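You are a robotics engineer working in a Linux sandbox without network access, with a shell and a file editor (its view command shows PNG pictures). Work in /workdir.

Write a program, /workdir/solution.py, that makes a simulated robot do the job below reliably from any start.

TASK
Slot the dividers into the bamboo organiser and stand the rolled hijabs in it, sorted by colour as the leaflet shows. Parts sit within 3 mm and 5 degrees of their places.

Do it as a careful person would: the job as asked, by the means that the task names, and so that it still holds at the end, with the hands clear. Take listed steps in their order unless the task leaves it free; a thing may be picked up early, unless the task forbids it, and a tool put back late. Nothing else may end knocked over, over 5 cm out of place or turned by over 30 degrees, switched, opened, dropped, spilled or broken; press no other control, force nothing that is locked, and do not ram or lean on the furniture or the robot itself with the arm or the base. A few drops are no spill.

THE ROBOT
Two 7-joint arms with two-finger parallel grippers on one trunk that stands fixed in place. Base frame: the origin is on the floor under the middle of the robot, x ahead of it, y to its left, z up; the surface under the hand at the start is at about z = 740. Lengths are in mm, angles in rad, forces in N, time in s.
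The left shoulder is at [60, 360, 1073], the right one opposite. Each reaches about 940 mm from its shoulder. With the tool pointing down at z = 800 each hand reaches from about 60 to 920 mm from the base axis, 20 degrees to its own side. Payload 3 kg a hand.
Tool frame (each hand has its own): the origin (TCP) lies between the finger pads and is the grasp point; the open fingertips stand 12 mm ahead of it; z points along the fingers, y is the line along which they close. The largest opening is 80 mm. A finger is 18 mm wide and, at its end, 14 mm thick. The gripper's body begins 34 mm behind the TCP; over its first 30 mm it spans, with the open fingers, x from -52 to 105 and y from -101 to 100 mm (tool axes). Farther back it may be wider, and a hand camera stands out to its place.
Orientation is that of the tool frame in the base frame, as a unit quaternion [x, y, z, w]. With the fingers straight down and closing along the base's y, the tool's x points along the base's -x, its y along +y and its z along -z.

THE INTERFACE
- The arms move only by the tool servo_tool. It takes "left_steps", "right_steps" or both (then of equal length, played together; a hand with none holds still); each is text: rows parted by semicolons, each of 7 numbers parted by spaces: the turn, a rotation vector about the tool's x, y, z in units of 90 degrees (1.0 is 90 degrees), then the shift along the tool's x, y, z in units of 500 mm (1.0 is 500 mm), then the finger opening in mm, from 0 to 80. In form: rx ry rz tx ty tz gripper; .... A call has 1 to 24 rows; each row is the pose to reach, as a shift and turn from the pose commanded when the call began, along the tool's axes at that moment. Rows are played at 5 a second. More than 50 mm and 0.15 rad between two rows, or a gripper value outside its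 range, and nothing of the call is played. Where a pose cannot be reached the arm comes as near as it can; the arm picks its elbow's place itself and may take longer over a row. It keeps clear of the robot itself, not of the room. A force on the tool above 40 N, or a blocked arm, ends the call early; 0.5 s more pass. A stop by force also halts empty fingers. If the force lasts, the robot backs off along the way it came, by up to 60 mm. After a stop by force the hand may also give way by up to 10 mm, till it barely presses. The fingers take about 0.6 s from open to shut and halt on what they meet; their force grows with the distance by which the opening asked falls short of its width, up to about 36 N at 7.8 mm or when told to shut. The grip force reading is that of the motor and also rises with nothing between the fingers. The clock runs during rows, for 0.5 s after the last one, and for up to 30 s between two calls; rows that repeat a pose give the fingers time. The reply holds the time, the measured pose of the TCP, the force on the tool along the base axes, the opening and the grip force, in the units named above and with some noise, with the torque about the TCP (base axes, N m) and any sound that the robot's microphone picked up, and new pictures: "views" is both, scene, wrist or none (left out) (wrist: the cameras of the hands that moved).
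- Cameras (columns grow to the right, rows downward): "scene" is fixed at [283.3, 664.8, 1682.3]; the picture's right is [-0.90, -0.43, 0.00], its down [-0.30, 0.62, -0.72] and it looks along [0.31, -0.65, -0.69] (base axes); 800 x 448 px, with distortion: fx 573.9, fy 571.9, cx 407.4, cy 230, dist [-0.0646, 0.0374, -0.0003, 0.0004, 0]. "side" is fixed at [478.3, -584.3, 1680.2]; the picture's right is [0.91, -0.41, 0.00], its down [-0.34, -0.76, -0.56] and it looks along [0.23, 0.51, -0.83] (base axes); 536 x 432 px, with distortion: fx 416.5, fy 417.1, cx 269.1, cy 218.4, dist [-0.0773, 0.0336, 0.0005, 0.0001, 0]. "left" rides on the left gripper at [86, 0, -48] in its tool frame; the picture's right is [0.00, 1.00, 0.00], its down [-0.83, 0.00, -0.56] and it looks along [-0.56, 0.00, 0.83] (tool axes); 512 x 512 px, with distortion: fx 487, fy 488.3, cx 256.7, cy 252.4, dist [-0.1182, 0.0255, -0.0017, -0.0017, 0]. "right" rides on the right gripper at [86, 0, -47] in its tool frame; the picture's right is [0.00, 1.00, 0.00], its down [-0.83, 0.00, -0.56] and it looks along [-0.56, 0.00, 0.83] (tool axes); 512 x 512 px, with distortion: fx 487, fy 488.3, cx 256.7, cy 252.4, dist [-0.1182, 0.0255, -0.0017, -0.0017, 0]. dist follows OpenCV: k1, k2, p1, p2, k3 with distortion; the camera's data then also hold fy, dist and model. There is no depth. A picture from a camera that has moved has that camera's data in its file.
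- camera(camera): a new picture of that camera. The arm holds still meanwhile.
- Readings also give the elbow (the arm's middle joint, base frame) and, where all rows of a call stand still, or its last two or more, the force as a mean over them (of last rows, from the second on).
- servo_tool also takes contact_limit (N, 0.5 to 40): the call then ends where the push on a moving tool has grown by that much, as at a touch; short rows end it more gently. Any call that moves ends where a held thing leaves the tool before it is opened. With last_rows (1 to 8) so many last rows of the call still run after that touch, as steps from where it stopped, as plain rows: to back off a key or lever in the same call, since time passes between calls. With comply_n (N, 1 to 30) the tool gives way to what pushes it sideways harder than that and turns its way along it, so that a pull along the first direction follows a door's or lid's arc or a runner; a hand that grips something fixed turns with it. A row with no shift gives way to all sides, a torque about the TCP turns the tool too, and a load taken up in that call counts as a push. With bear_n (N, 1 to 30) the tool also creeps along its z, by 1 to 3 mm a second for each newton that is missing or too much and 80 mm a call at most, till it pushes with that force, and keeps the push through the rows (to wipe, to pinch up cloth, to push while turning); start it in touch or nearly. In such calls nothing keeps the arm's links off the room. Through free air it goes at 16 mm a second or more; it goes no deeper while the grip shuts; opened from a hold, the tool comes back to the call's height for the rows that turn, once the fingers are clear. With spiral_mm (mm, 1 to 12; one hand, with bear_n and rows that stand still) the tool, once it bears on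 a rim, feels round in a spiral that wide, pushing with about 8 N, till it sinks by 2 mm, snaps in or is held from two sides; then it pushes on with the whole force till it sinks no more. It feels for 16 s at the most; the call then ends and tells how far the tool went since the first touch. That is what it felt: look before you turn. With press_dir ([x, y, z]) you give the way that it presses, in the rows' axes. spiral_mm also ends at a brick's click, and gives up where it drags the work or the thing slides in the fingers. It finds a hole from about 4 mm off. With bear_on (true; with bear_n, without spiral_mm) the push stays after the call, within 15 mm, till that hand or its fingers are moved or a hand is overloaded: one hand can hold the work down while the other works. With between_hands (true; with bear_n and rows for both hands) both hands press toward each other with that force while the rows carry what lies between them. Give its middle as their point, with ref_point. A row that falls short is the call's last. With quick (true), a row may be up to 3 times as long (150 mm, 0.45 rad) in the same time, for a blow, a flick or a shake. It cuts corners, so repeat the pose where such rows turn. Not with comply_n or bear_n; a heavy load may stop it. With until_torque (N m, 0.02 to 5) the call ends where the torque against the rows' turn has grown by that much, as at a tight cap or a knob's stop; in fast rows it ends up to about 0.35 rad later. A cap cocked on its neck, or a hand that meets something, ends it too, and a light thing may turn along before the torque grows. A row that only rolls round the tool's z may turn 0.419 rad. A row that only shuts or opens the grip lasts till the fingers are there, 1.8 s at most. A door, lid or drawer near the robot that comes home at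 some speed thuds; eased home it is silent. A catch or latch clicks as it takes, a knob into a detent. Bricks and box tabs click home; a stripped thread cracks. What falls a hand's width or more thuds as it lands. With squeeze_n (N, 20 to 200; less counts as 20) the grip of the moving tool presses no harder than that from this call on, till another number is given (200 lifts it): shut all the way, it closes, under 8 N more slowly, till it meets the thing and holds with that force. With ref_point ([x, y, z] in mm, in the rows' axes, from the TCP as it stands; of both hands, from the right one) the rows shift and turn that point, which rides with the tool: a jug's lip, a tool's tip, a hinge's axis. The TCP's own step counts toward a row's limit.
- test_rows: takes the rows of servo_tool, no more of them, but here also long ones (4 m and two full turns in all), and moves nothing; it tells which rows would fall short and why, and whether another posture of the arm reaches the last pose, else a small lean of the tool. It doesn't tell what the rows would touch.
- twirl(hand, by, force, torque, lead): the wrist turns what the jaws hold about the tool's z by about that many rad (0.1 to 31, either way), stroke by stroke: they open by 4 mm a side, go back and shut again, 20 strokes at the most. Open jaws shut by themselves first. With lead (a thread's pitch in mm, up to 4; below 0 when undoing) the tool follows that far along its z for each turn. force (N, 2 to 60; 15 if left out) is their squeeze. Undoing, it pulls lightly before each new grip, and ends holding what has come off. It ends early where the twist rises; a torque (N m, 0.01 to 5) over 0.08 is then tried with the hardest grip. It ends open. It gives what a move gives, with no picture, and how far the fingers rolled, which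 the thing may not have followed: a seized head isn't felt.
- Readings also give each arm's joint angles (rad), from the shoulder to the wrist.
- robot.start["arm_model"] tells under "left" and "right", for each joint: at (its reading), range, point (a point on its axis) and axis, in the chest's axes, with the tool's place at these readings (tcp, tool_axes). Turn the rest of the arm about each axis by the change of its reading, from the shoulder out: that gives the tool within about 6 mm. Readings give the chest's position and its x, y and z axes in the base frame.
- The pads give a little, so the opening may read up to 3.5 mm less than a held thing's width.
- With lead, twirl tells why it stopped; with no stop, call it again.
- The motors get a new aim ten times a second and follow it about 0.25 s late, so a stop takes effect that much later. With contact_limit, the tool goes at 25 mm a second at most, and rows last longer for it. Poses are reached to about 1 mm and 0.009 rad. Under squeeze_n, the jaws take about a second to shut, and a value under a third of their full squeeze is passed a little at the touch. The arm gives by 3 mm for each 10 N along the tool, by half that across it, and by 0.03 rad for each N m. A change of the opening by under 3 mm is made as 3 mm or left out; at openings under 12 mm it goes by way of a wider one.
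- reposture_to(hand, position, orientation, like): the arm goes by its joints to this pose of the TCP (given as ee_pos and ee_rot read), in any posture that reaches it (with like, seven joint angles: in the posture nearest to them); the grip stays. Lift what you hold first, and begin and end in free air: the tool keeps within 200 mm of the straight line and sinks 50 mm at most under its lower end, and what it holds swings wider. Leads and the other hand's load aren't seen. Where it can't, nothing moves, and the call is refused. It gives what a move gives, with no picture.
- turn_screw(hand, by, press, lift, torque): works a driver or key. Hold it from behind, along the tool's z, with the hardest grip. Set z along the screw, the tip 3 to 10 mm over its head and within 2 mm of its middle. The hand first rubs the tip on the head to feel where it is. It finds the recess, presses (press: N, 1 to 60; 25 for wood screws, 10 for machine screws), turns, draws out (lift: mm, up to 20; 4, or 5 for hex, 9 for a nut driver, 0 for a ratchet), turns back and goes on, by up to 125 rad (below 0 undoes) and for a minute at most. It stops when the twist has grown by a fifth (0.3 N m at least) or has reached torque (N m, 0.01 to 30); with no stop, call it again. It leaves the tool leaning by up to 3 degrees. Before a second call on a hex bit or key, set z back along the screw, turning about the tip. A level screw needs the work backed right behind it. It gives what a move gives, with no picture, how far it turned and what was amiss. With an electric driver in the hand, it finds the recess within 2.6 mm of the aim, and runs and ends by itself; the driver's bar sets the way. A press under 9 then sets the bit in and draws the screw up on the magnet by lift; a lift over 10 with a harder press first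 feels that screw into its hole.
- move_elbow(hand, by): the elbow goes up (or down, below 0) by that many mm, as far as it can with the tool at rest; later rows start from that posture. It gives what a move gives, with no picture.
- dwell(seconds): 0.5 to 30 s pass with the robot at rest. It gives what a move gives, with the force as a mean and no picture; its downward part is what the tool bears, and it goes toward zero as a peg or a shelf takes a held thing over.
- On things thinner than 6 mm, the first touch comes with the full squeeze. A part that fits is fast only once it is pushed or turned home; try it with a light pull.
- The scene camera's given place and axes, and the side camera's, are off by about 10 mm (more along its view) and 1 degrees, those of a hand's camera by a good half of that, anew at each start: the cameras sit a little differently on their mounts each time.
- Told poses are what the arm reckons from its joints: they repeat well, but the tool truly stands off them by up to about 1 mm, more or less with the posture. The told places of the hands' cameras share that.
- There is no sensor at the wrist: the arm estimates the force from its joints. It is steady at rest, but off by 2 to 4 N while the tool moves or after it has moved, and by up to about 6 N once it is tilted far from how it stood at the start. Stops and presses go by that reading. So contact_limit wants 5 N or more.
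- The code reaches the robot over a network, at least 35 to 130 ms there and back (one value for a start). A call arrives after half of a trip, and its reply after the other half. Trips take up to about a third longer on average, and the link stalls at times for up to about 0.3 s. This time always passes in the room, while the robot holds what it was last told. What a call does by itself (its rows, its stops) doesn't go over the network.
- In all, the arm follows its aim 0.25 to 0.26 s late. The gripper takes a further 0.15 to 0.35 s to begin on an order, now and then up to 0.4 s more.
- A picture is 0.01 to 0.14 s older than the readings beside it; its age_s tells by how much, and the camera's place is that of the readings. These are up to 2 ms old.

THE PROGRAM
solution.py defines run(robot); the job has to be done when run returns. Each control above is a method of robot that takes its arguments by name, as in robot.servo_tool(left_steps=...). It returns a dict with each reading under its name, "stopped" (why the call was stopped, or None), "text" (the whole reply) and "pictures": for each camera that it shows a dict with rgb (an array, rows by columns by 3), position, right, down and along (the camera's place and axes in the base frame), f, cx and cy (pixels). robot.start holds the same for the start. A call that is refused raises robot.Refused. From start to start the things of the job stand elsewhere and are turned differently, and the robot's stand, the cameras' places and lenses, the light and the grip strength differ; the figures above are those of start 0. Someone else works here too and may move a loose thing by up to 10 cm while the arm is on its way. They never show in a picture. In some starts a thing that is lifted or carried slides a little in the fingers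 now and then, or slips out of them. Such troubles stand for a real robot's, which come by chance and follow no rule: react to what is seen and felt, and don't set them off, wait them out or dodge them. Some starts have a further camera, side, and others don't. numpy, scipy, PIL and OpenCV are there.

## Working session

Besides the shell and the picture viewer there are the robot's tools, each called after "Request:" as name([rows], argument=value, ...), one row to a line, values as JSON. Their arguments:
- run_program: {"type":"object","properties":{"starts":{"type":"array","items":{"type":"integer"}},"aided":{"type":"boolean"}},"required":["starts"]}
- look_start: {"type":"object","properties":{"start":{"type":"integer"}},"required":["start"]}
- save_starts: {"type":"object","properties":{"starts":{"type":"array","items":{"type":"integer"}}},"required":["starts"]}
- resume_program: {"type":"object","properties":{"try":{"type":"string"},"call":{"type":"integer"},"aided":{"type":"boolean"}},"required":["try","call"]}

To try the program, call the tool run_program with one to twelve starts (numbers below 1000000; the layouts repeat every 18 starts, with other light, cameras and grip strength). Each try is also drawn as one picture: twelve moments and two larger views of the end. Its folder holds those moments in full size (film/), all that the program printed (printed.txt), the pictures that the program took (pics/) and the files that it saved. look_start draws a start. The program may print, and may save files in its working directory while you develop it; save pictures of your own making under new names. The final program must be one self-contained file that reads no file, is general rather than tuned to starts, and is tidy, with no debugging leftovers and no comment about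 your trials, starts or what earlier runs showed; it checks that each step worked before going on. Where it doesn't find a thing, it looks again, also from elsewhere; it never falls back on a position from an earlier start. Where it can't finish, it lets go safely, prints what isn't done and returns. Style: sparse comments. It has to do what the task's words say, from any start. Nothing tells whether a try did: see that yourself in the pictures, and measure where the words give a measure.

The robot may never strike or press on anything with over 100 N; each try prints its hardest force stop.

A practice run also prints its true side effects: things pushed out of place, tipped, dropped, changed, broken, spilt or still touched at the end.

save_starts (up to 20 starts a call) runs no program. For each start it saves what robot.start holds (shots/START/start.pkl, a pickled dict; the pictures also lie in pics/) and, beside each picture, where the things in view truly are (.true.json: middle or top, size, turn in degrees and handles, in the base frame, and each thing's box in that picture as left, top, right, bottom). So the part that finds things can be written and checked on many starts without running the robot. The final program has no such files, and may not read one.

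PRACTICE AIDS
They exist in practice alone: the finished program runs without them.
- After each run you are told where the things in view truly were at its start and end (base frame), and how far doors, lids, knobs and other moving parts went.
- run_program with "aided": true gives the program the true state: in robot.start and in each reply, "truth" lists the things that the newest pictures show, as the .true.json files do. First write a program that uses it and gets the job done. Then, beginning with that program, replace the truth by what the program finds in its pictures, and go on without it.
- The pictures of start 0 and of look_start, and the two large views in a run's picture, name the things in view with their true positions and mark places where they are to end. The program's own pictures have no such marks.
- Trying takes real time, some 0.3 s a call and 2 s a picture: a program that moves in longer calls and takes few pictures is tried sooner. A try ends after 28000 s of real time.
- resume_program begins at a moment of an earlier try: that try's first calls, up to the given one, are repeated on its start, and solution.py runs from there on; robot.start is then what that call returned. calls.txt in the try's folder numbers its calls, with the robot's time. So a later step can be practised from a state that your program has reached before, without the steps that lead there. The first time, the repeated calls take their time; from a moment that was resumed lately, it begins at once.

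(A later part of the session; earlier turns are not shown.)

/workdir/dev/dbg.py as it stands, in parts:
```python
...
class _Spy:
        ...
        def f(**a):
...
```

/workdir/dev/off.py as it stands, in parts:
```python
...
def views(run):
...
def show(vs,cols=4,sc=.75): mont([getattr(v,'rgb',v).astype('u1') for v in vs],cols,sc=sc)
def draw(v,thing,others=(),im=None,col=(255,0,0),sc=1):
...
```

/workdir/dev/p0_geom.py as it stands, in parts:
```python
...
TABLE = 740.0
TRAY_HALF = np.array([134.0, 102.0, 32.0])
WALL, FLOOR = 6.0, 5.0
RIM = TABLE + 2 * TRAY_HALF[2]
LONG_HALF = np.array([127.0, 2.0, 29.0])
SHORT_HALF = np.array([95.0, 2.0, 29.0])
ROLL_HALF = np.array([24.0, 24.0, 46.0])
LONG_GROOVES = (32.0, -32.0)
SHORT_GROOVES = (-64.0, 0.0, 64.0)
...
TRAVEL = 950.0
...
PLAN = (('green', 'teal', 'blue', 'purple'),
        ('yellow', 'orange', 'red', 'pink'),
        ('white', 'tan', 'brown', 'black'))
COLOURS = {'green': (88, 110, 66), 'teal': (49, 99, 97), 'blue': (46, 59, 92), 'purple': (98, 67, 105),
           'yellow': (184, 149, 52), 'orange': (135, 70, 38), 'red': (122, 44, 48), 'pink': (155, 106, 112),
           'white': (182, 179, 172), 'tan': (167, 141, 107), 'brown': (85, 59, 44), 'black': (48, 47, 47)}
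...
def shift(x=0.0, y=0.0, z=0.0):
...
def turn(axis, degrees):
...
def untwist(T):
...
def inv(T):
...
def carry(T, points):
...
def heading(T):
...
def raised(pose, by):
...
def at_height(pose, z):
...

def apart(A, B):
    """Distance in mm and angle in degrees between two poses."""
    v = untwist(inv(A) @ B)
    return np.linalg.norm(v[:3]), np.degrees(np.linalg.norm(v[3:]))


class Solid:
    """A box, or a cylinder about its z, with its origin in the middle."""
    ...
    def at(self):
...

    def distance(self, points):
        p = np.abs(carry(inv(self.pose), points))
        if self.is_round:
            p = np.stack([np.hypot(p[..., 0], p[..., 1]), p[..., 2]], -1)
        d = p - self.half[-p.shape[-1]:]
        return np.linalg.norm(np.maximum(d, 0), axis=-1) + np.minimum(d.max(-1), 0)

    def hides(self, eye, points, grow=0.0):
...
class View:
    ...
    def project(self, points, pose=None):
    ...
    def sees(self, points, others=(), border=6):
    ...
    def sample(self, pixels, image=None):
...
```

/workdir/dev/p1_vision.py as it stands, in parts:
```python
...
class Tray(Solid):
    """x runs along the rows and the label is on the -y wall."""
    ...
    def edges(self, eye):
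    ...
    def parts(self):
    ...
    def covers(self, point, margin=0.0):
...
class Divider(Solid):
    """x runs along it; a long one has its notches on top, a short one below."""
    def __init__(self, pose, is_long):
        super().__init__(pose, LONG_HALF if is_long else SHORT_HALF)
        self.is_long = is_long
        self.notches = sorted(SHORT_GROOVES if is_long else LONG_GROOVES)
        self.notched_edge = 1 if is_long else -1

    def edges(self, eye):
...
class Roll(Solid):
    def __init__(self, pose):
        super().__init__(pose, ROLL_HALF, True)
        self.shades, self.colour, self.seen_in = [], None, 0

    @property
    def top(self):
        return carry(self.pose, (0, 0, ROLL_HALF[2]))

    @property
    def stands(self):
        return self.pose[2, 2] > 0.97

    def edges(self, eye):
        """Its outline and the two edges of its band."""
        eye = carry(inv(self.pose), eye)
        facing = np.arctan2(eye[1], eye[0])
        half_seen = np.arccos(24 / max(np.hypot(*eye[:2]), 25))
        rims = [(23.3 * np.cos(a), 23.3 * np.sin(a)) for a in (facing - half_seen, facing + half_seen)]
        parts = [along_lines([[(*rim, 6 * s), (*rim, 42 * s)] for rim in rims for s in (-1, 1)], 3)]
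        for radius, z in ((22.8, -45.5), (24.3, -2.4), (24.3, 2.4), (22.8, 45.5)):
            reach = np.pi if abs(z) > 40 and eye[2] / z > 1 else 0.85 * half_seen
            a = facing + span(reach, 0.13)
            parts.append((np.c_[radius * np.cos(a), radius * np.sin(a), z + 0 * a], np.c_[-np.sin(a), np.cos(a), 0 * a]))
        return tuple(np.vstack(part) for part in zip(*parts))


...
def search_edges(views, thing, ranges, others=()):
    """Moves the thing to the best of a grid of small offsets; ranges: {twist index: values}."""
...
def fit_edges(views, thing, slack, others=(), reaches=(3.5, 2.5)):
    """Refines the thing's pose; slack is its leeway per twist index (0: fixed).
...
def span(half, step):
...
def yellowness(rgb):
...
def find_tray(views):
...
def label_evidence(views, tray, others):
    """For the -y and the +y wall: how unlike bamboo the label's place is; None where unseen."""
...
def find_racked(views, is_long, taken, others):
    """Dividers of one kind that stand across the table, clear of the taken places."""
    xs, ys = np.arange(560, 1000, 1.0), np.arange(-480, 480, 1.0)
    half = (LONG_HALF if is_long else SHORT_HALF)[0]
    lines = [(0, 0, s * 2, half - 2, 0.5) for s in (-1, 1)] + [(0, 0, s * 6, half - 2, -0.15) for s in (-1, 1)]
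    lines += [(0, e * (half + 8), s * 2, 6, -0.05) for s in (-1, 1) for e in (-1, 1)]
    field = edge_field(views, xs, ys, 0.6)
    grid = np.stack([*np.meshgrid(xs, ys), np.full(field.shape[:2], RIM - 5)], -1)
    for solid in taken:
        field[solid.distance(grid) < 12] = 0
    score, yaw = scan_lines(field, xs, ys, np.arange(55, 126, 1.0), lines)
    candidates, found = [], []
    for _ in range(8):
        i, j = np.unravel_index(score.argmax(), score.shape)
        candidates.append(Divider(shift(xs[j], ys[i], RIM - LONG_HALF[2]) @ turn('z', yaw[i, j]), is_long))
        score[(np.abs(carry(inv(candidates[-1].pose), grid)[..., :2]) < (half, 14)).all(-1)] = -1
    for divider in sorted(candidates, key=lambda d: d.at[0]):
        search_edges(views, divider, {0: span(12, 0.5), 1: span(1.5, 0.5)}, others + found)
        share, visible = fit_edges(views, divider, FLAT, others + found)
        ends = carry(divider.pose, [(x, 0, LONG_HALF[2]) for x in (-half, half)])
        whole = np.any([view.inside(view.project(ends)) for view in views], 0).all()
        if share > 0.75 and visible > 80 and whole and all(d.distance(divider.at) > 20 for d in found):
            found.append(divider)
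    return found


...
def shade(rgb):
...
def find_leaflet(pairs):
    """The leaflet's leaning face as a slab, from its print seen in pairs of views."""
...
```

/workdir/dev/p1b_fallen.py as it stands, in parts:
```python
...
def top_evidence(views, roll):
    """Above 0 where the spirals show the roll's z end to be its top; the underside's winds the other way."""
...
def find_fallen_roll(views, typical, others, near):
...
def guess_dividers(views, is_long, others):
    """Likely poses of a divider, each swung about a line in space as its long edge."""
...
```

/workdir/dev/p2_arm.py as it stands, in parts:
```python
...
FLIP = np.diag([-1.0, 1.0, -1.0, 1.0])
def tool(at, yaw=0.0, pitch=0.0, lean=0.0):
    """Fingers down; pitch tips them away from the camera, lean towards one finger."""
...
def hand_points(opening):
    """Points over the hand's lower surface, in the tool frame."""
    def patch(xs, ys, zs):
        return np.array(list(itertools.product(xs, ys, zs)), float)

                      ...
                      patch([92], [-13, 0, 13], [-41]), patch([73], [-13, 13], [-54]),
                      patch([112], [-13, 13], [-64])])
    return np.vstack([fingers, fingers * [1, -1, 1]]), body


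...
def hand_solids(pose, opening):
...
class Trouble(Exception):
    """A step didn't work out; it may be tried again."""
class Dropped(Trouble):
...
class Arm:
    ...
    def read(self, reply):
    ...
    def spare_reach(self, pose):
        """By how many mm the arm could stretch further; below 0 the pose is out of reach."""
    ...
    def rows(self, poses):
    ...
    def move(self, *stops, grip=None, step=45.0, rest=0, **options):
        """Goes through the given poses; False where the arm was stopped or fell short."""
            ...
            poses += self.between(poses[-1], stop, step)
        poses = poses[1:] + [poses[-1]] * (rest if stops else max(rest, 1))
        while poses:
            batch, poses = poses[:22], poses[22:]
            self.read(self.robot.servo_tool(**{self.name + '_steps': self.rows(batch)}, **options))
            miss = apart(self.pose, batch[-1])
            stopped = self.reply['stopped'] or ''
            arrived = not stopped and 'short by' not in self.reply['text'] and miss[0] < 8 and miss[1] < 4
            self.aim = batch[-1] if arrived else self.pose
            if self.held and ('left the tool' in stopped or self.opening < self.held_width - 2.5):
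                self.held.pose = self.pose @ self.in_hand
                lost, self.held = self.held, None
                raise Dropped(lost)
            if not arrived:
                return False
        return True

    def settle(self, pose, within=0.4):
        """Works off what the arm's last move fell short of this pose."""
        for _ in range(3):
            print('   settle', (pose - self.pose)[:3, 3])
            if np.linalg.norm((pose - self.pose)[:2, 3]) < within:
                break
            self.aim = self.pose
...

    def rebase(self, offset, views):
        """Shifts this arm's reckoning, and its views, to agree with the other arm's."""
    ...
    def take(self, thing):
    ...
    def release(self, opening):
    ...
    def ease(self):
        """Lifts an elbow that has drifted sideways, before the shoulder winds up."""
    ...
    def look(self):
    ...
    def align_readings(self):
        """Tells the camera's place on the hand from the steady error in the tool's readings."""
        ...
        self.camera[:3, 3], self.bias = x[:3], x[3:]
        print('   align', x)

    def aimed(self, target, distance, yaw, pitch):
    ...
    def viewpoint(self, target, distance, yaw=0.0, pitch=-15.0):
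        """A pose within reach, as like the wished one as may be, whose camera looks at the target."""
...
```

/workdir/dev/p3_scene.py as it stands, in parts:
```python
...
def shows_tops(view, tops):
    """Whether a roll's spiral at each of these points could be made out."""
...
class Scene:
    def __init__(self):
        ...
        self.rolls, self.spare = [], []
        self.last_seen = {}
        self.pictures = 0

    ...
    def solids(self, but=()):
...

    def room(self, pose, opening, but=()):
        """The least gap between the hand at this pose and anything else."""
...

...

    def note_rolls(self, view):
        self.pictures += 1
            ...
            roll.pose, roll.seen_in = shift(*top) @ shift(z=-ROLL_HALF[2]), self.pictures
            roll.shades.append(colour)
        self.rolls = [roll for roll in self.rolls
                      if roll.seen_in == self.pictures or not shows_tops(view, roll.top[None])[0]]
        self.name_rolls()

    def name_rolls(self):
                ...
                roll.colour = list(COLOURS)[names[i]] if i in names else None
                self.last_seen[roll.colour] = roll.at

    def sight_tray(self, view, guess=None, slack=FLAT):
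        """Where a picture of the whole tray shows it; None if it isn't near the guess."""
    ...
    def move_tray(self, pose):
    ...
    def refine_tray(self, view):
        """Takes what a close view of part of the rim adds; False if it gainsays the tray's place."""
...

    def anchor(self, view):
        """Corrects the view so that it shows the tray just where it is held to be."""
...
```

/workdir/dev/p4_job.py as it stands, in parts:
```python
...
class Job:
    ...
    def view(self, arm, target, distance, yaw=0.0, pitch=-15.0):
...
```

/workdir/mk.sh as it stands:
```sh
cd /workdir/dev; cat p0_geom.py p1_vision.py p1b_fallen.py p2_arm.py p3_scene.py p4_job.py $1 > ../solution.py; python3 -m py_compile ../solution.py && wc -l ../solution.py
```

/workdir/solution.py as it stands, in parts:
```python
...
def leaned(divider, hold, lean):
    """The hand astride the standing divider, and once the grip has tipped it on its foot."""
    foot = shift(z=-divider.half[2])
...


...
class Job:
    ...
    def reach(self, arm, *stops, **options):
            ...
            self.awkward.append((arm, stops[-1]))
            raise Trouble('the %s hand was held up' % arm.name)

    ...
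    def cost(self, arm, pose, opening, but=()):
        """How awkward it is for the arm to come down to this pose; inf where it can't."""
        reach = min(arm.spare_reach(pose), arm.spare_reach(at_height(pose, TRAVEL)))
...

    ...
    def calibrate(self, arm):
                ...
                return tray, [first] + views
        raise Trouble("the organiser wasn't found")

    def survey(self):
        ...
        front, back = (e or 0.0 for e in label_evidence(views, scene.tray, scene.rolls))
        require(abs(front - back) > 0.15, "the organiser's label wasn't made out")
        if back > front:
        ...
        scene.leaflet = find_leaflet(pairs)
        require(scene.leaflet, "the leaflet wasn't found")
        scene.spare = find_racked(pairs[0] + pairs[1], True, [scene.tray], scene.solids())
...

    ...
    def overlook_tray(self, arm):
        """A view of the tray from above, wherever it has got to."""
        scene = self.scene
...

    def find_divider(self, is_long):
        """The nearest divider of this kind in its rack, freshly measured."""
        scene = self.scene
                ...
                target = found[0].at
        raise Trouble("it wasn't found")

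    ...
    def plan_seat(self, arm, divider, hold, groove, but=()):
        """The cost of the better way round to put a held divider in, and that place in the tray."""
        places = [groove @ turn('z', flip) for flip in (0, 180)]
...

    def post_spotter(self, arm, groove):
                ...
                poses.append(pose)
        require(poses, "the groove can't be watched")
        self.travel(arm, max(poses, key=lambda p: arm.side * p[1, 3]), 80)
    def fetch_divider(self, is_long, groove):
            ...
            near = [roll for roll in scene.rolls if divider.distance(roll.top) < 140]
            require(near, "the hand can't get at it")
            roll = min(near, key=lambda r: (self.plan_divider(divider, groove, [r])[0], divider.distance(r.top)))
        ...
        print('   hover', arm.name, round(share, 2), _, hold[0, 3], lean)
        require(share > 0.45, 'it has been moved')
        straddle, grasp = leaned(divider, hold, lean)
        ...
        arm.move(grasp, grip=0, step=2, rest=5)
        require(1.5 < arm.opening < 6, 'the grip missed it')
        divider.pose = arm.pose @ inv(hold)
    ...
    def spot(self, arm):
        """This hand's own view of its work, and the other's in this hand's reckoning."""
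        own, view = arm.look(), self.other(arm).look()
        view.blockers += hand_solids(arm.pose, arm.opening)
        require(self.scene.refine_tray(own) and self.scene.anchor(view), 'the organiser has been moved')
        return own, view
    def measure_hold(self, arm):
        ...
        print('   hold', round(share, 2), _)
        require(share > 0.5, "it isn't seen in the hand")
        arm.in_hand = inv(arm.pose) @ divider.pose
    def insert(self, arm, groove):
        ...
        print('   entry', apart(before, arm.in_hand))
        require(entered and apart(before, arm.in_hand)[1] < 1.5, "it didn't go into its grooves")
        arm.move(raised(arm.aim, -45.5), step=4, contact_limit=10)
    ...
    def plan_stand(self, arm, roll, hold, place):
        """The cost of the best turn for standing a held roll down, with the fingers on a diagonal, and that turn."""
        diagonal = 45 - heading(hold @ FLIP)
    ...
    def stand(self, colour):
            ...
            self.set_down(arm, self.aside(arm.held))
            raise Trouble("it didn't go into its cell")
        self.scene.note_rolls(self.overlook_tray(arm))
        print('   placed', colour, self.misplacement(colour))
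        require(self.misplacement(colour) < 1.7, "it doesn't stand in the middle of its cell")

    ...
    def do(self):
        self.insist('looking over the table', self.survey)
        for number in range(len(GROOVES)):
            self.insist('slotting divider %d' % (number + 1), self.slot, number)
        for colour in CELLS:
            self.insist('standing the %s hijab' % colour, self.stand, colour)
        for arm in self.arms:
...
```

```bash
cd /workdir && cat >> dev/p1b_fallen.py <<'E'


def plain_face(views, divider, others):
    """Whether the views show, where this divider would be, a face that isn't bamboo."""
    hx, _, hz = divider.half
    points = carry(divider.pose, list(itertools.product(np.linspace(10 - hx, hx - 10, 14), [0], (-20, -7, 7, 20))))
    colours = np.vstack([view.sample(view.project(points))[view.sees(points, others)] for view in views])
    return len(colours) > 40 and np.percentile(yellowness(colours), 65) < 0.55


def find_fallen_divider(views, is_long, others):
    poses = []
    for _, pose in guess_dividers(views, is_long, others):
        if (len(poses) < 10 and all(apart(pose, p)[0] > 4 or abs(pose[:3, 2] @ p[:3, 2]) < 0.99 for p in poses)
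                and plain_face(views, Divider(pose, is_long), others)):
            poses.append(pose)
    fits = [fit_divider(views, pose @ turn('x', flip), is_long, others) for pose in poses for flip in (0, 180)]
    fits = [fit for fit in fits if fit[0] > 0.76 and plain_face(views, fit[1], others)]
    return max(fits, key=lambda fit: fit[0])[1] if fits else None
E
cat > dev/t17.py <<'E'
exec(open('dev/off.py').read())
ims=[]; _fd=fit_divider
for run in sys.argv[1:]:
    V=views(run)
    for i,v in enumerate(V):
        if not hasattr(v,'dropped'): continue
        vs=V[i-4:i+1]; is_long,spare,at=v.dropped
        others=Tray(*v.tray).parts()+[Roll(p) for p,c in v.rolls]+[Divider(*s) for s in spare]+[Solid(v.leaflet,(50,1000,400))]
        T={tuple(t['centre']):t for w in vs for t in w.truth if 'divider' in t['name']}; F=[]
        def fit_divider(*a):
            share,d=_fd(*a); t=min(T.values(),key=lambda t:np.linalg.norm(t['centre']-d.at))
            P=carry(d.pose, list(itertools.product(np.linspace(10 - d.half[0], d.half[0] - 10, 14), [0], (-20, -7, 7, 20))))
            c=np.vstack([w.sample(w.project(P))[w.sees(P, others)] for w in vs]+[[1,1,1]])
            F.append((share,np.percentile(yellowness(c),65),np.linalg.norm(t['centre']-d.at),np.degrees(np.arccos(d.pose[2,2])),t['tilt'])); return share,d
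        t0=time.time(); d=find_fallen_divider(vs,is_long,others)
        print(run,i,is_long,len(F),round(time.time()-t0,1),' | '.join('%.2f y%.2f e%.0f t%.0f/%d'%f[:5] for f in sorted(F)[::-1][:5]))
        ims.append(draw(vs[1],d,others) if d else vs[1])
show(ims,5,.58)
E
python3 dev/t17.py 018_start1 018_start5 018_start9
```

```text
018_start1 25 True 20 10.8 0.93 y0.25 e1 t0/0 | 0.84 y0.25 e1 t180/0 | 0.65 y0.46 e135 t9/0 | 0.53 y0.29 e84 t145/0 | 0.52 y0.30 e75 t153/0
018_start1 34 False 20 8.2 0.98 y0.29 e1 t0/0 | 0.94 y0.21 e33 t180/0 | 0.94 y0.21 e33 t180/0 | 0.83 y0.21 e34 t0/0 | 0.82 y0.21 e34 t0/0
018_start1 42 True 20 11.7 0.91 y0.25 e1 t0/0 | 0.83 y0.26 e1 t180/0 | 0.67 y0.38 e32 t179/0 | 0.63 y0.29 e66 t15/0 | 0.62 y0.40 e32 t0/0
018_start1 50 False 20 8.9 0.95 y0.22 e33 t180/0 | 0.95 y0.06 e1 t90/90 | 0.84 y0.21 e33 t0/0 | 0.74 y0.06 e1 t90/90 | 0.73 y0.22 e35 t12/0
018_start1 58 False 20 10.0 0.92 y0.06 e1 t90/90 | 0.88 y0.06 e1 t90/90 | 0.81 y0.23 e85 t169/90 | 0.80 y0.24 e83 t11/90 | 0.80 y0.23 e84 t11/90
018_start5 35 False 20 9.9 0.96 y0.07 e3 t31/31 | 0.96 y0.07 e2 t31/31 | 0.81 y0.07 e3 t149/31 | 0.81 y0.07 e3 t149/31 | 0.58 y0.13 e45 t36/0
018_start5 43 True 20 13.2 0.92 y0.13 e3 t90/90 | 0.92 y0.13 e3 t90/90 | 0.70 y0.29 e72 t9/0 | 0.69 y0.13 e3 t90/90 | 0.69 y0.13 e3 t90/90
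018_start5 51 False 20 11.8 0.97 y0.07 e2 t30/30 | 0.97 y0.07 e2 t30/30 | 0.97 y0.07 e2 t30/30 | 0.92 y0.03 e2 t55/55 | 0.91 y0.06 e33 t89/90
018_start5 59 False 20 12.2 0.94 y0.00 e2 t78/78 | 0.75 y0.00 e2 t102/78 | 0.71 y0.01 e3 t89/90 | 0.59 y0.01 e5 t92/90 | 0.56 y0.00 e96 t174/78
018_start9 25 True 20 13.5 0.96 y0.07 e2 t111/112 | 0.96 y0.07 e2 t111/112 | 0.70 y0.07 e2 t69/112 | 0.70 y0.07 e2 t69/112 | 0.70 y0.07 e55 t168/0
018_start9 34 False 20 11.6 0.96 y-0.02 e2 t96/96 | 0.78 y-0.02 e2 t84/96 | 0.64 y0.40 e125 t175/0 | 0.62 y0.71 e138 t179/96 | 0.61 y0.72 e138 t1/96
018_start9 42 True 20 16.3 0.93 y0.18 e2 t0/0 | 0.90 y-0.02 e33 t84/96 | 0.87 y0.07 e3 t113/113 | 0.86 y0.18 e2 t180/0 | 0.76 y0.17 e111 t159/0
018_start9 50 False 20 10.7 0.91 y0.00 e3 t1/0 | 0.78 y0.08 e35 t69/113 | 0.69 y0.00 e3 t179/0 | 0.67 y0.04 e2 t94/94 | 0.56 y0.08 e35 t111/113
018_start9 58 False 20 11.7 0.94 y0.10 e34 t67/113 | 0.87 y0.05 e2 t90/90 | 0.74 y0.10 e34 t112/113 | 0.74 y0.05 e4 t101/90 | 0.71 y0.05 e3 t90/90
```

```bash
cd /workdir && cp -r dev dev_bak1 && python3 - <<'E'
def sub(path, pairs):
    s=open(path).read()
    for a,b in pairs:
        assert s.count(a)==1,(path,a,s.count(a))
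        s=s.replace(a,b)
    open(path,'w').write(s)

sub('/workdir/dev/p0_geom.py',[('''def apart(A, B):''','''def backed(pose, by):
    return pose @ shift(z=-by)


def slant(pose):
    """How far a tool is from pointing straight down, in degrees."""
    return np.degrees(np.arccos(np.clip(-pose[2, 2], -1, 1)))


def apart(A, B):'''),
('''    def distance(self, points):''','''    @property
    def lowest(self):
        return self.at[2] - np.abs(self.pose[2, :3]) @ self.half

    def distance(self, points):''')])

sub('/workdir/dev/p1_vision.py',[("self.shades, self.colour, self.seen_in = [], None, 0","self.shades, self.trail, self.colour, self.seen_in = [], [], None, 0"),
('''    def stands(self):
        return self.pose[2, 2] > 0.97
''','''    def stands(self):
        """Whether it has been seen from several sides at one place, as only a standing roll is."""
        return len(self.trail) > 1 and np.ptp(self.trail, axis=0).max() < 6
'''),
("        self.is_long = is_long\n","        self.is_long, self.racked = is_long, False\n"),
("            found.append(divider)\n","            divider.racked = True\n            found.append(divider)\n")])

s=open('/workdir/dev/p2_arm.py').read()
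old=s[s.index("        poses = poses[1:] + [poses[-1]]"):s.index("    def settle(")]
sub('/workdir/dev/p2_arm.py',[(old,'''        poses = poses[1:] + [poses[-1]] * (rest if stops else max(rest, 1))
        may_correct = bool(stops) and not options
        while poses:
            batch, poses = poses[:22], poses[22:]
            self.read(self.robot.servo_tool(**{self.name + '_steps': self.rows(batch)}, **options))
            miss = apart(self.pose, batch[-1])
            stopped = self.reply['stopped'] or ''
            pressed = np.linalg.norm(self.reply[self.name + '_ft_force']) > 12
            arrived = (not stopped and 'short by' not in self.reply['text']
                       and miss[0] < (8 if pressed else 25) and miss[1] < 5)
            self.aim = batch[-1] if arrived and miss[0] < 4 else self.pose
            if self.held and ('left the tool' in stopped or self.opening < self.held_width - 2.5):
                self.held.pose = self.pose @ self.in_hand
                lost, self.held = self.held, None
                raise Dropped(lost)
            if not arrived:
                return False
            if miss[0] >= 4 and not pressed and (poses or may_correct):
                may_correct, poses = may_correct and bool(poses), batch[-1:] * 2 + poses
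        return True

'''),
("patch([112], [-13, 13], [-64])])","patch([112], [-13, 13], [-64]),\n                      patch([-42, 42], [-42, 42], [-110, -160, -210, -260])])"),
('"""Points over the hand\'s lower surface, in the tool frame."""','"""Points over the fingers, and over the hand\'s lower surface and the wrist, in the tool frame."""'),
("            print('   settle', (pose - self.pose)[:3, 3])\n",""),("        print('   align', x)\n","")])

s=open('/workdir/dev/p3_scene.py').read()
old=s[s.index("    def room("):s.index("    def note_rolls(")]
sub('/workdir/dev/p3_scene.py',[(old,'''    def room(self, pose, opening, but=(), touch=0):
        """The least gap between the hand at this pose and anything else; the last mm of the fingers may touch."""
        fingers, body = hand_points(opening)
        points = carry(pose, np.vstack([fingers - (0, 0, touch), body]))
        within = 140 if slant(pose) < 15 else 260
        near = [s for s in self.solids(but) if s.distance(pose[:3, 3]) < within]
        return min([points[:, 2].min() - TABLE] + [s.distance(points).min() for s in near])

    def free_spots(self, near, margin):
        """Places on the table that are this far from everything, the handiest first."""
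        far_side = min([self.tray.at[0] + 60] + [d.at[0] - 90 for d in self.spare if d.racked])
        spots = np.array([(x, y, TABLE + 30) for x in np.arange(330, far_side, 20) for y in range(-380, 281, 20)])
        gaps = np.min([solid.distance(spots) for solid in self.solids()], 0)
        spots = spots[gaps > min(margin, gaps.max() - 8)] - (0, 0, 30)
        return sorted(spots, key=lambda p: np.linalg.norm(p - near) / 4 + np.linalg.norm(p - self.tray.at))

    def forget(self, thing):
        self.rolls, self.spare = ([t for t in things if t is not thing] for things in (self.rolls, self.spare))

    def lose(self, thing):
        """Notes that a thing is somewhere near its last place, in a pose that has yet to be seen."""
        self.forget(thing)
        if isinstance(thing, Roll):
            self.strays[thing.colour] = thing.at
        else:
            self.lost_dividers.append(thing.at)

'''),
("        self.last_seen = {}\n","        self.last_seen, self.strays, self.lost_dividers = {}, {}, []\n        self.shades = {colour: shade(rgb) for colour, rgb in COLOURS.items()}\n"),
("            roll.shades.append(colour)\n","            roll.shades.append(colour)\n            roll.trail.append(top)\n"),
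("self.last_seen[roll.colour] = roll.at","self.last_seen[roll.colour], self.shades[roll.colour] = roll.at, shades[i]"),
('''    def anchor(self, view):''','''    def seated(self, views, is_long, groove):
        """The divider that these views show right down in this groove, if there is one."""
        seat = self.tray.pose @ groove
        divider, others = Divider(seat, is_long), self.solids()
        search_edges(views, divider, {1: span(2, 0.5), 2: span(16, 0.5), 4: span(0.06, 0.01)}, others)
        share, visible = fit_edges(views, divider, (0, 2, 5, 0, 0.05, 0.01), others, reaches=(5, 2.5))
        off = np.abs(untwist(inv(seat) @ divider.pose))
        print('   seated', round(share, 2), visible, off * [1, 1, 1, 57, 57, 57])
        down = off[2] + 0.6 * divider.half[0] * off[4] < 2.4 and off[1] < 2.6
        return divider if down and share > 0.65 and visible > 40 else None

    def anchor(self, view):''')])
E
cat > dev/p4_job.py <<'E'


# ---------------------------------------------------------------- the job

GROOVES = ([(True, shift(0, y, FLOOR + LONG_HALF[2] - TRAY_HALF[2])) for y in LONG_GROOVES]
           + [(False, shift(x, 0, FLOOR + SHORT_HALF[2] - TRAY_HALF[2]) @ turn('z', 90)) for x in SHORT_GROOVES])
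CELLS = {colour: shift(x, y, FLOOR + ROLL_HALF[2] - TRAY_HALF[2])
         for row, y in zip(PLAN, (64.3, 0, -64.3)) for colour, x in zip(row, (-96.3, -32, 32, 96.3))}
NO_PLAN = (np.inf, None, None, None)
ATTEMPTS = 8


def face_holds(divider, pitches):
    """Ways to hold a divider by its faces at the top edge, each with its drawback."""
    offsets = (0, 16, -16, 32, -32, 48, -48, 80, -80) if divider.is_long else (0, 16, -16, 48, -48, 62, -62)
    return [(abs(offset) / 25 + abs(pitch) / 5 + (divider.is_long and offset == 0), tool((offset, 0, 28), yaw, pitch))
            for yaw, pitch, offset in itertools.product((0, 180), pitches, offsets)]


def leaned(divider, hold, lean, above=0.0):
    """The hand astride the standing divider, and once the grip has tipped it on its foot."""
    foot = shift(z=-divider.half[2])
    grasp = divider.pose @ foot @ turn('x', lean) @ inv(foot) @ hold
    straddle = grasp.copy()
    straddle[:3, 3] = (divider.pose @ shift(z=above) @ hold)[:3, 3]
    return straddle, grasp


def require(condition, trouble):
    if not condition:
        raise Trouble(trouble)


class Job:
    def __init__(self, robot):
        self.robot = robot
        self.arms = [Arm(robot, 'left'), Arm(robot, 'right')]
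        self.scene = Scene()
        self.awkward = []

    # moving about

    def other(self, arm):
        return self.arms[arm is self.arms[0]]

    def nearer(self, point):
        return self.arms[int(point[1] < 0)]

    def holder(self):
        return next((arm for arm in self.arms if arm.held), None)

    def shun(self, arm, pose, trouble):
        """Gives up a step, and makes later plans avoid this pose."""
        self.awkward.append((arm, pose))
        raise Trouble(trouble)

    def reach(self, arm, *stops, goal=None, **options):
        if not arm.move(*stops, **options):
            self.shun(arm, stops[-1] if goal is None else goal, 'the %s hand was held up' % arm.name)

    def travel(self, arm, pose, grip=None, height=TRAVEL, goal=None):
        stops = [pose]
        if np.linalg.norm(pose[:2, 3] - arm.aim[:2, 3]) > 15 or apart(arm.aim, pose)[1] > 12:
            stops = [at_height(p, height) for p in (arm.aim, pose) if p[2, 3] < height - 5] + stops
        self.reach(arm, *stops, goal=goal, grip=grip, rest=1)
        if not arm.held:
            arm.ease()

    def park(self, arm):
        place = tool((520, arm.side * 490, 1080))
        if apart(arm.aim, place)[0] > 10:
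            self.travel(arm, place)

    def view(self, arm, target, distance, yaw=0.0, pitch=-15.0):
        pose = arm.viewpoint(np.array(target, float), distance, yaw, pitch)
        if pose is not None:
            self.park(self.other(arm))
            self.travel(arm, pose, None if arm.held else 80)
        return arm.look()

    def cost(self, arm, pose, opening, but=(), touch=0):
        """How awkward it is for the arm to come down to this pose; inf where it can't."""
        way = [backed(pose, by) for by in ((0,) if slant(pose) < 20 else (0, 25, 50, 75))]
        reach = min(arm.spare_reach(p) for p in (pose, way[-1], at_height(way[-1], max(TRAVEL, pose[2, 3]))))
        if reach < 4 or slant(pose) > 52:
            return np.inf
        room = min(self.scene.room(p, opening, but, touch) for p in way)
        failures = sum(a is arm and np.linalg.norm(p[:2, 3] - pose[:2, 3]) < 20 and apart(p, pose)[1] < 7
                       for a, p in self.awkward)
        return np.inf if room < 3 else 20 / reach + 15 / room + abs(arm.roll(pose) + 20) / 150 + 3 * failures

    def lay(self, arm, place):
        """Lowers the held thing until it rests at this place, lets go and backs off."""
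        thing, hand = arm.held, place @ inv(arm.in_hand)
        self.park(self.other(arm))
        self.travel(arm, raised(hand, 35), goal=hand)
        for _ in range(2):
            if arm.pose[2, 3] > hand[2, 3] + 6:
                arm.move(raised(hand, -5), step=3, contact_limit=8)
        arm.release(arm.opening + 16)
        self.scene.lose(thing)
        self.reach(arm, backed(arm.aim, 50), step=12)

    # finding things

    def calibrate(self, arm):
        s = arm.side
        for x, y in ((600, 30 * s), (600, -120 * s), (500, 120 * s), (700, 0), (600, 30 * s)):
            first = self.view(arm, (x, y, RIM), 440, 0, -12)
            tray, score = find_tray([first])
            if score < 0.25:
                continue
            views = [self.view(arm, (*tray.at[:2], RIM), 340, s * yaw, pitch)
                     for yaw, pitch in ((55, -15), (0, 8), (-60, -20), (-125, -5))]
            mount, share = calibrate(views, [first], tray)
            if share > 0.8:
                arm.mount = mount
                return tray, [first] + views
        raise Trouble("the organiser wasn't found")

    def survey(self):
        scene = self.scene = Scene()
        views, pairs = [], []
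        for arm in self.arms:
            tray, seen = self.calibrate(arm)
            if scene.tray and np.linalg.norm(scene.tray.at - tray.at) < 8:
                arm.rebase(scene.tray.at - tray.at, seen)
            else:
                scene.tray = tray
            x, y = tray.at[:2]
            pairs.append([self.view(arm, (x + 215, y + arm.side * out, RIM), 330, 0, 0) for out in (30, 150)])
            seen += pairs[-1] + [self.view(arm, (x + ahead, y + arm.side * 255, RIM + 28), 370, 0, -22)
                                 for ahead in (110, -130)]
            arm.align_readings()
            for view in seen:
                scene.note_rolls(view)
            views += seen
        front, back = (e or 0.0 for e in label_evidence(views, scene.tray, scene.rolls))
        require(abs(front - back) > 0.15, "the organiser's label wasn't made out")
        if back > front:
            scene.tray.pose = scene.tray.pose @ turn('z', 180)
        scene.leaflet = find_leaflet(pairs)
        require(scene.leaflet, "the leaflet wasn't found")
        scene.spare = find_racked(pairs[0] + pairs[1], True, [scene.tray], scene.solids())
        self.sweep(lambda: len(scene.rolls) >= len(CELLS), scene.tray.at, views)

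    def sweep(self, done, near, seen=()):
        """Looks over the table for standing rolls from one place outwards, until done() holds."""
        spots = np.array([(x, y, RIM + 28) for x in range(260, 901, 40) for y in range(-500, 461, 40)], float)
        spots = spots[self.scene.leaflet.distance(spots) > 60]
        spots = spots[np.argsort(np.linalg.norm(spots - near, axis=1))]
        for view in seen:
            spots = spots[~shows_tops(view, spots)]
        while len(spots) and not done():
            target = spots[np.linalg.norm(spots - spots[0], axis=1) < 130].mean(0)
            view = self.view(self.nearer(target), target, 370, 0, -25)
            self.scene.note_rolls(view)
            spots = spots[1:][~shows_tops(view, spots[1:])]

    def look_round(self, at):
        arm = self.nearer(at)
        views = [self.view(arm, (*at[:2], TABLE + 45), 380, arm.side * yaw, pitch)
                 for yaw, pitch in ((60, 0), (0, -28), (-15, 5), (-85, 0), (-150, -5))]
        for view in views:
            self.scene.note_rolls(view)
        return views

    def search(self, find, near):
        """Looks round one place after another, from this one outwards, till find(views, place) gives a thing."""
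        places = [np.array([x, y, RIM]) for x in (380, 700) for y in (-340, -50, 240)]
        for place in [near] + sorted(places, key=lambda p: np.linalg.norm(p - near)):
            thing = find(self.look_round(place), place)
            if thing and np.linalg.norm((thing.at - place)[:2]) > 100:
                thing = find(self.look_round(thing.at), thing.at)
            if thing:
                return thing
        raise Trouble("it wasn't found")

    def overlook_tray(self, arm):
        """A view of the tray from above, wherever it has got to."""
        scene = self.scene
        for yaw in (0, 40, -40):
            view = self.view(arm, (*scene.tray.at[:2], RIM), 330, yaw, -25)
            pose = scene.sight_tray(view)
            if pose is not None:
                scene.move_tray(pose)
                return view
            wide = self.view(arm, (*scene.tray.at[:2], RIM), 480, yaw, -25)
            guess = find_tray([wide])[0].pose
            if guess[:3, 0] @ scene.tray.pose[:3, 0] < 0:
                guess = guess @ turn('z', 180)
            pose = scene.sight_tray(wide, guess)
            if pose is not None:
                scene.move_tray(pose)
        raise Trouble("the organiser wasn't found")

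    def find_divider(self, is_long):
        """The nearest divider of this kind in its rack, freshly measured."""
        scene = self.scene
        x, y = scene.tray.at[:2]
        known = sorted((d.at for d in scene.spare if d.racked and d.is_long == is_long), key=lambda at: at[0])
        side = 1 if is_long else -1
        targets = known[:1] + [(x + 200, y + side * out, RIM - 29) for out in (140, 0, 280, -140, -280)]
        rest = [d for d in scene.spare if not d.racked or d.is_long != is_long]
        for target in targets:
            for _ in range(3):
                view = self.view(self.nearer(target), target, 300, 0, 0)
                found = find_racked([view], is_long, [scene.tray] + rest, scene.tray.parts() + scene.rolls)
                if not found:
                    break
                scene.spare = rest + found
                scene.note_rolls(view)
                if np.linalg.norm(found[0].at - target) < 45:
                    return found[0]
                target = found[0].at
        scene.spare = rest
        scene.lost_dividers.append(np.array(targets[0]))
        raise Trouble("it wasn't found")

    def find_lost_divider(self, is_long, groove):
        """The divider last lost, however it lies, and whether it is down in this groove."""
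        scene = self.scene
        scene.spare = [d for d in scene.spare if d.racked]
        seated = []

        def find(views, place):
            seated[:] = [scene.seated(views, is_long, groove)]
            return seated[0] or find_fallen_divider(views, is_long, scene.solids())

        divider = self.search(find, scene.lost_dividers[-1])
        scene.lost_dividers[-1] = divider.at
        return divider, divider is seated[0]

    def find_roll(self, colour):
        """The standing roll of this colour; one that has fallen is stood up first."""
        scene = self.scene

        def find(views, place):
            roll = scene.roll(colour)
            if roll and roll.stands and top_evidence(views, roll) > 0:
                return roll
            scene.rolls = [r for r in scene.rolls if r.colour not in (colour, None)]
            return find_fallen_roll(views, typical, scene.solids(), place)

        typical = scene.shades[colour]
        if colour not in scene.strays:
            near = scene.last_seen.get(colour, scene.tray.at)
            self.sweep(lambda: scene.roll(colour), near)
            if scene.roll(colour):
                return scene.roll(colour)
            scene.strays[colour] = near
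        for _ in range(5):
            scene.forget(scene.roll(colour))
            roll = self.search(find, scene.strays[colour])
            if roll in scene.rolls:
                del scene.strays[colour]
                return roll
            roll.colour, scene.strays[colour] = colour, roll.at
            self.put_aside(self.lift_fallen_roll(roll))
        raise Trouble("it won't stand")

    # dividers

    def plan_seat(self, arm, divider, hold, groove, but=()):
        """The cost of the better way round to put a held divider in, and that place in the tray."""
        places = [groove @ turn('z', flip) for flip in (0, 180)]
        costs = [self.cost(arm, self.scene.tray.pose @ place @ hold, 18, [divider, *but]) for place in places]
        return min(costs), places[int(np.argmin(costs))]

    def plan_divider(self, divider, groove, but=()):
        """The best (cost, arm, hold, lean) for taking a divider; lean is None for a hold by its long edges."""
        best, ignored = NO_PLAN, [divider, *but]
        pitches = (0, 8, -8) if divider.racked else (0, 8, -8, 20, -20)
        for arm, (base, hold) in itertools.product(self.arms, face_holds(divider, pitches)):
            if base > best[0]:
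                continue
            base += self.plan_seat(arm, divider, hold, groove, but)[0]
            for lean in (0, 3, -3, 6, -6, 9, -9, 12, -12):
                total = base + abs(lean) / 2.5
                if total < best[0]:
                    total += max(self.cost(arm, pose, 18, ignored) for pose in leaned(divider, hold, lean))
                if total < best[0]:
                    best = (total, arm, hold, lean)
        across = [(10, 0, 0)] + [(4, pitch, lean) for pitch in (0, 15, -15, 30, -30) for lean in (0, 7, -7)]
        for arm, side, yaw, offset, (depth, pitch, lean) in itertools.product(
                self.arms, (90, -90), (0, 180), span(divider.half[0] - 16, 16), across):
            hold = shift(offset) @ turn('x', side) @ tool((0, 0, depth), yaw, pitch, lean)
            total = 8 + depth / 6 + abs(pitch) / 12 + abs(lean) / 3 + abs(abs(offset) - 64) / 20
            if total < best[0]:
                total += self.cost(arm, divider.pose @ hold, 70, ignored, touch=17 - depth)
            if total < best[0]:
                best = (total, arm, hold, None)
        return best

    def plan_handover(self, arm, groove):
        """The best (cost, the divider's pose in the air, the other hand's hold)."""
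        taker, divider, given = self.other(arm), arm.held, inv(arm.in_hand)
        best = NO_PLAN[:3]
        for base, hold in face_holds(divider, (0, 8, -8)):
            points = carry(hold, np.vstack(hand_points(30)))
            gap = min(solid.distance(points).min() for solid in hand_solids(given, arm.opening))
            if gap < 12:
                continue
            base += 100 / gap + self.plan_seat(taker, divider, hold, groove)[0]
            for yaw in range(0, 360, 15):
                pose = shift(500, 0, 1010) @ turn('z', yaw) @ turn('x', -45 * np.sign(given[1, 2]))
                total = base + 8 * (0.71 - taker.side * pose[1, 2])
                if total < best[0]:
                    total += self.cost(arm, pose @ given, 58, [divider]) + self.cost(taker, pose @ hold, 30, [divider])
                if total < best[0]:
                    best = (total, pose, hold)
        return best

    def post_spotter(self, arm, divider, hold, groove):
        """Sets the other arm where its camera sees most of a divider that this one holds over the groove."""
        spotter, tray = self.other(arm), self.scene.tray
        hanging = Divider(raised(tray.pose @ self.plan_seat(arm, divider, hold, groove)[1], 70), divider.is_long)
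        target = (hanging.at + tray.at) / 2 + (0, 0, 10)
        best = (-np.inf, None)
        for turned, distance in itertools.product((0, 20, -20, 40, -40, 180, 160, 200, 140, 220), (420, 370)):
            pose = spotter.aimed(target, distance, heading(hanging.pose) + 90 + turned, 16)
            if spotter.spare_reach(pose) > 15 and pose[0, 3] < hanging.at[0] + 40:
                eye = (pose @ spotter.camera)[:3, 3]
                points = carry(hanging.pose, hanging.edges(eye)[0])
                hidden = np.any([solid.hides(eye, points, 1.5) for solid in hand_solids(hanging.pose @ hold, 4)], 0)
                aside = spotter.side * (pose[1, 3] - hanging.at[1])
                best = max(best, (np.sum(~hidden) + min(aside, 120), pose), key=lambda entry: entry[0])
        require(best[1] is not None, "the groove can't be watched")
        self.travel(spotter, best[1], 80)

    def pinch(self, arm, divider, hold, lean, opening):
        """From above a divider's top edge, takes it by its faces."""
        view, other, rolls = arm.look(), self.other(arm), self.scene.rolls
        view.blockers += hand_solids(other.pose, other.opening)
        search_edges([view], divider, {1: span(opening / 3, 0.5), 5: span(opening / 900, 0.005)}, rolls)
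        share, _ = fit_edges([view], divider, (0, 5, 0, 0, 0, 0.05), rolls)
        print('   hover', arm.name, round(share, 2), _, hold[0, 3], lean)
        straddle, grasp = leaned(divider, hold, lean)
        if share < 0.45:
            self.shun(arm, grasp, 'it has been moved')
        arm.move(grip=opening)
        self.reach(arm, leaned(divider, hold, lean, 22)[0], goal=grasp)
        self.reach(arm, straddle, goal=grasp, step=3, contact_limit=8)
        arm.move(grasp, grip=0, step=2, rest=5)
        if not 1.5 < arm.opening < 6:
            self.shun(arm, grasp, 'the grip missed it')
        divider.pose = arm.pose @ inv(hold)
        arm.take(divider)

    def lift_divider(self, divider, groove):
        """Takes a divider, first moving any rolls that are in the way; False if the hand can't get at it."""
        scene = self.scene
        _, arm, hold, lean = self.plan_divider(divider, groove)
        while arm is None:
            near = [roll for roll in scene.rolls if divider.distance(roll.top) < 140]
            if self.plan_divider(divider, groove, near)[1] is None:
                return False
            roll = min(near, key=lambda r: (self.plan_divider(divider, groove, [r])[0], divider.distance(r.top)))
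            self.clear_away(roll.colour, divider)
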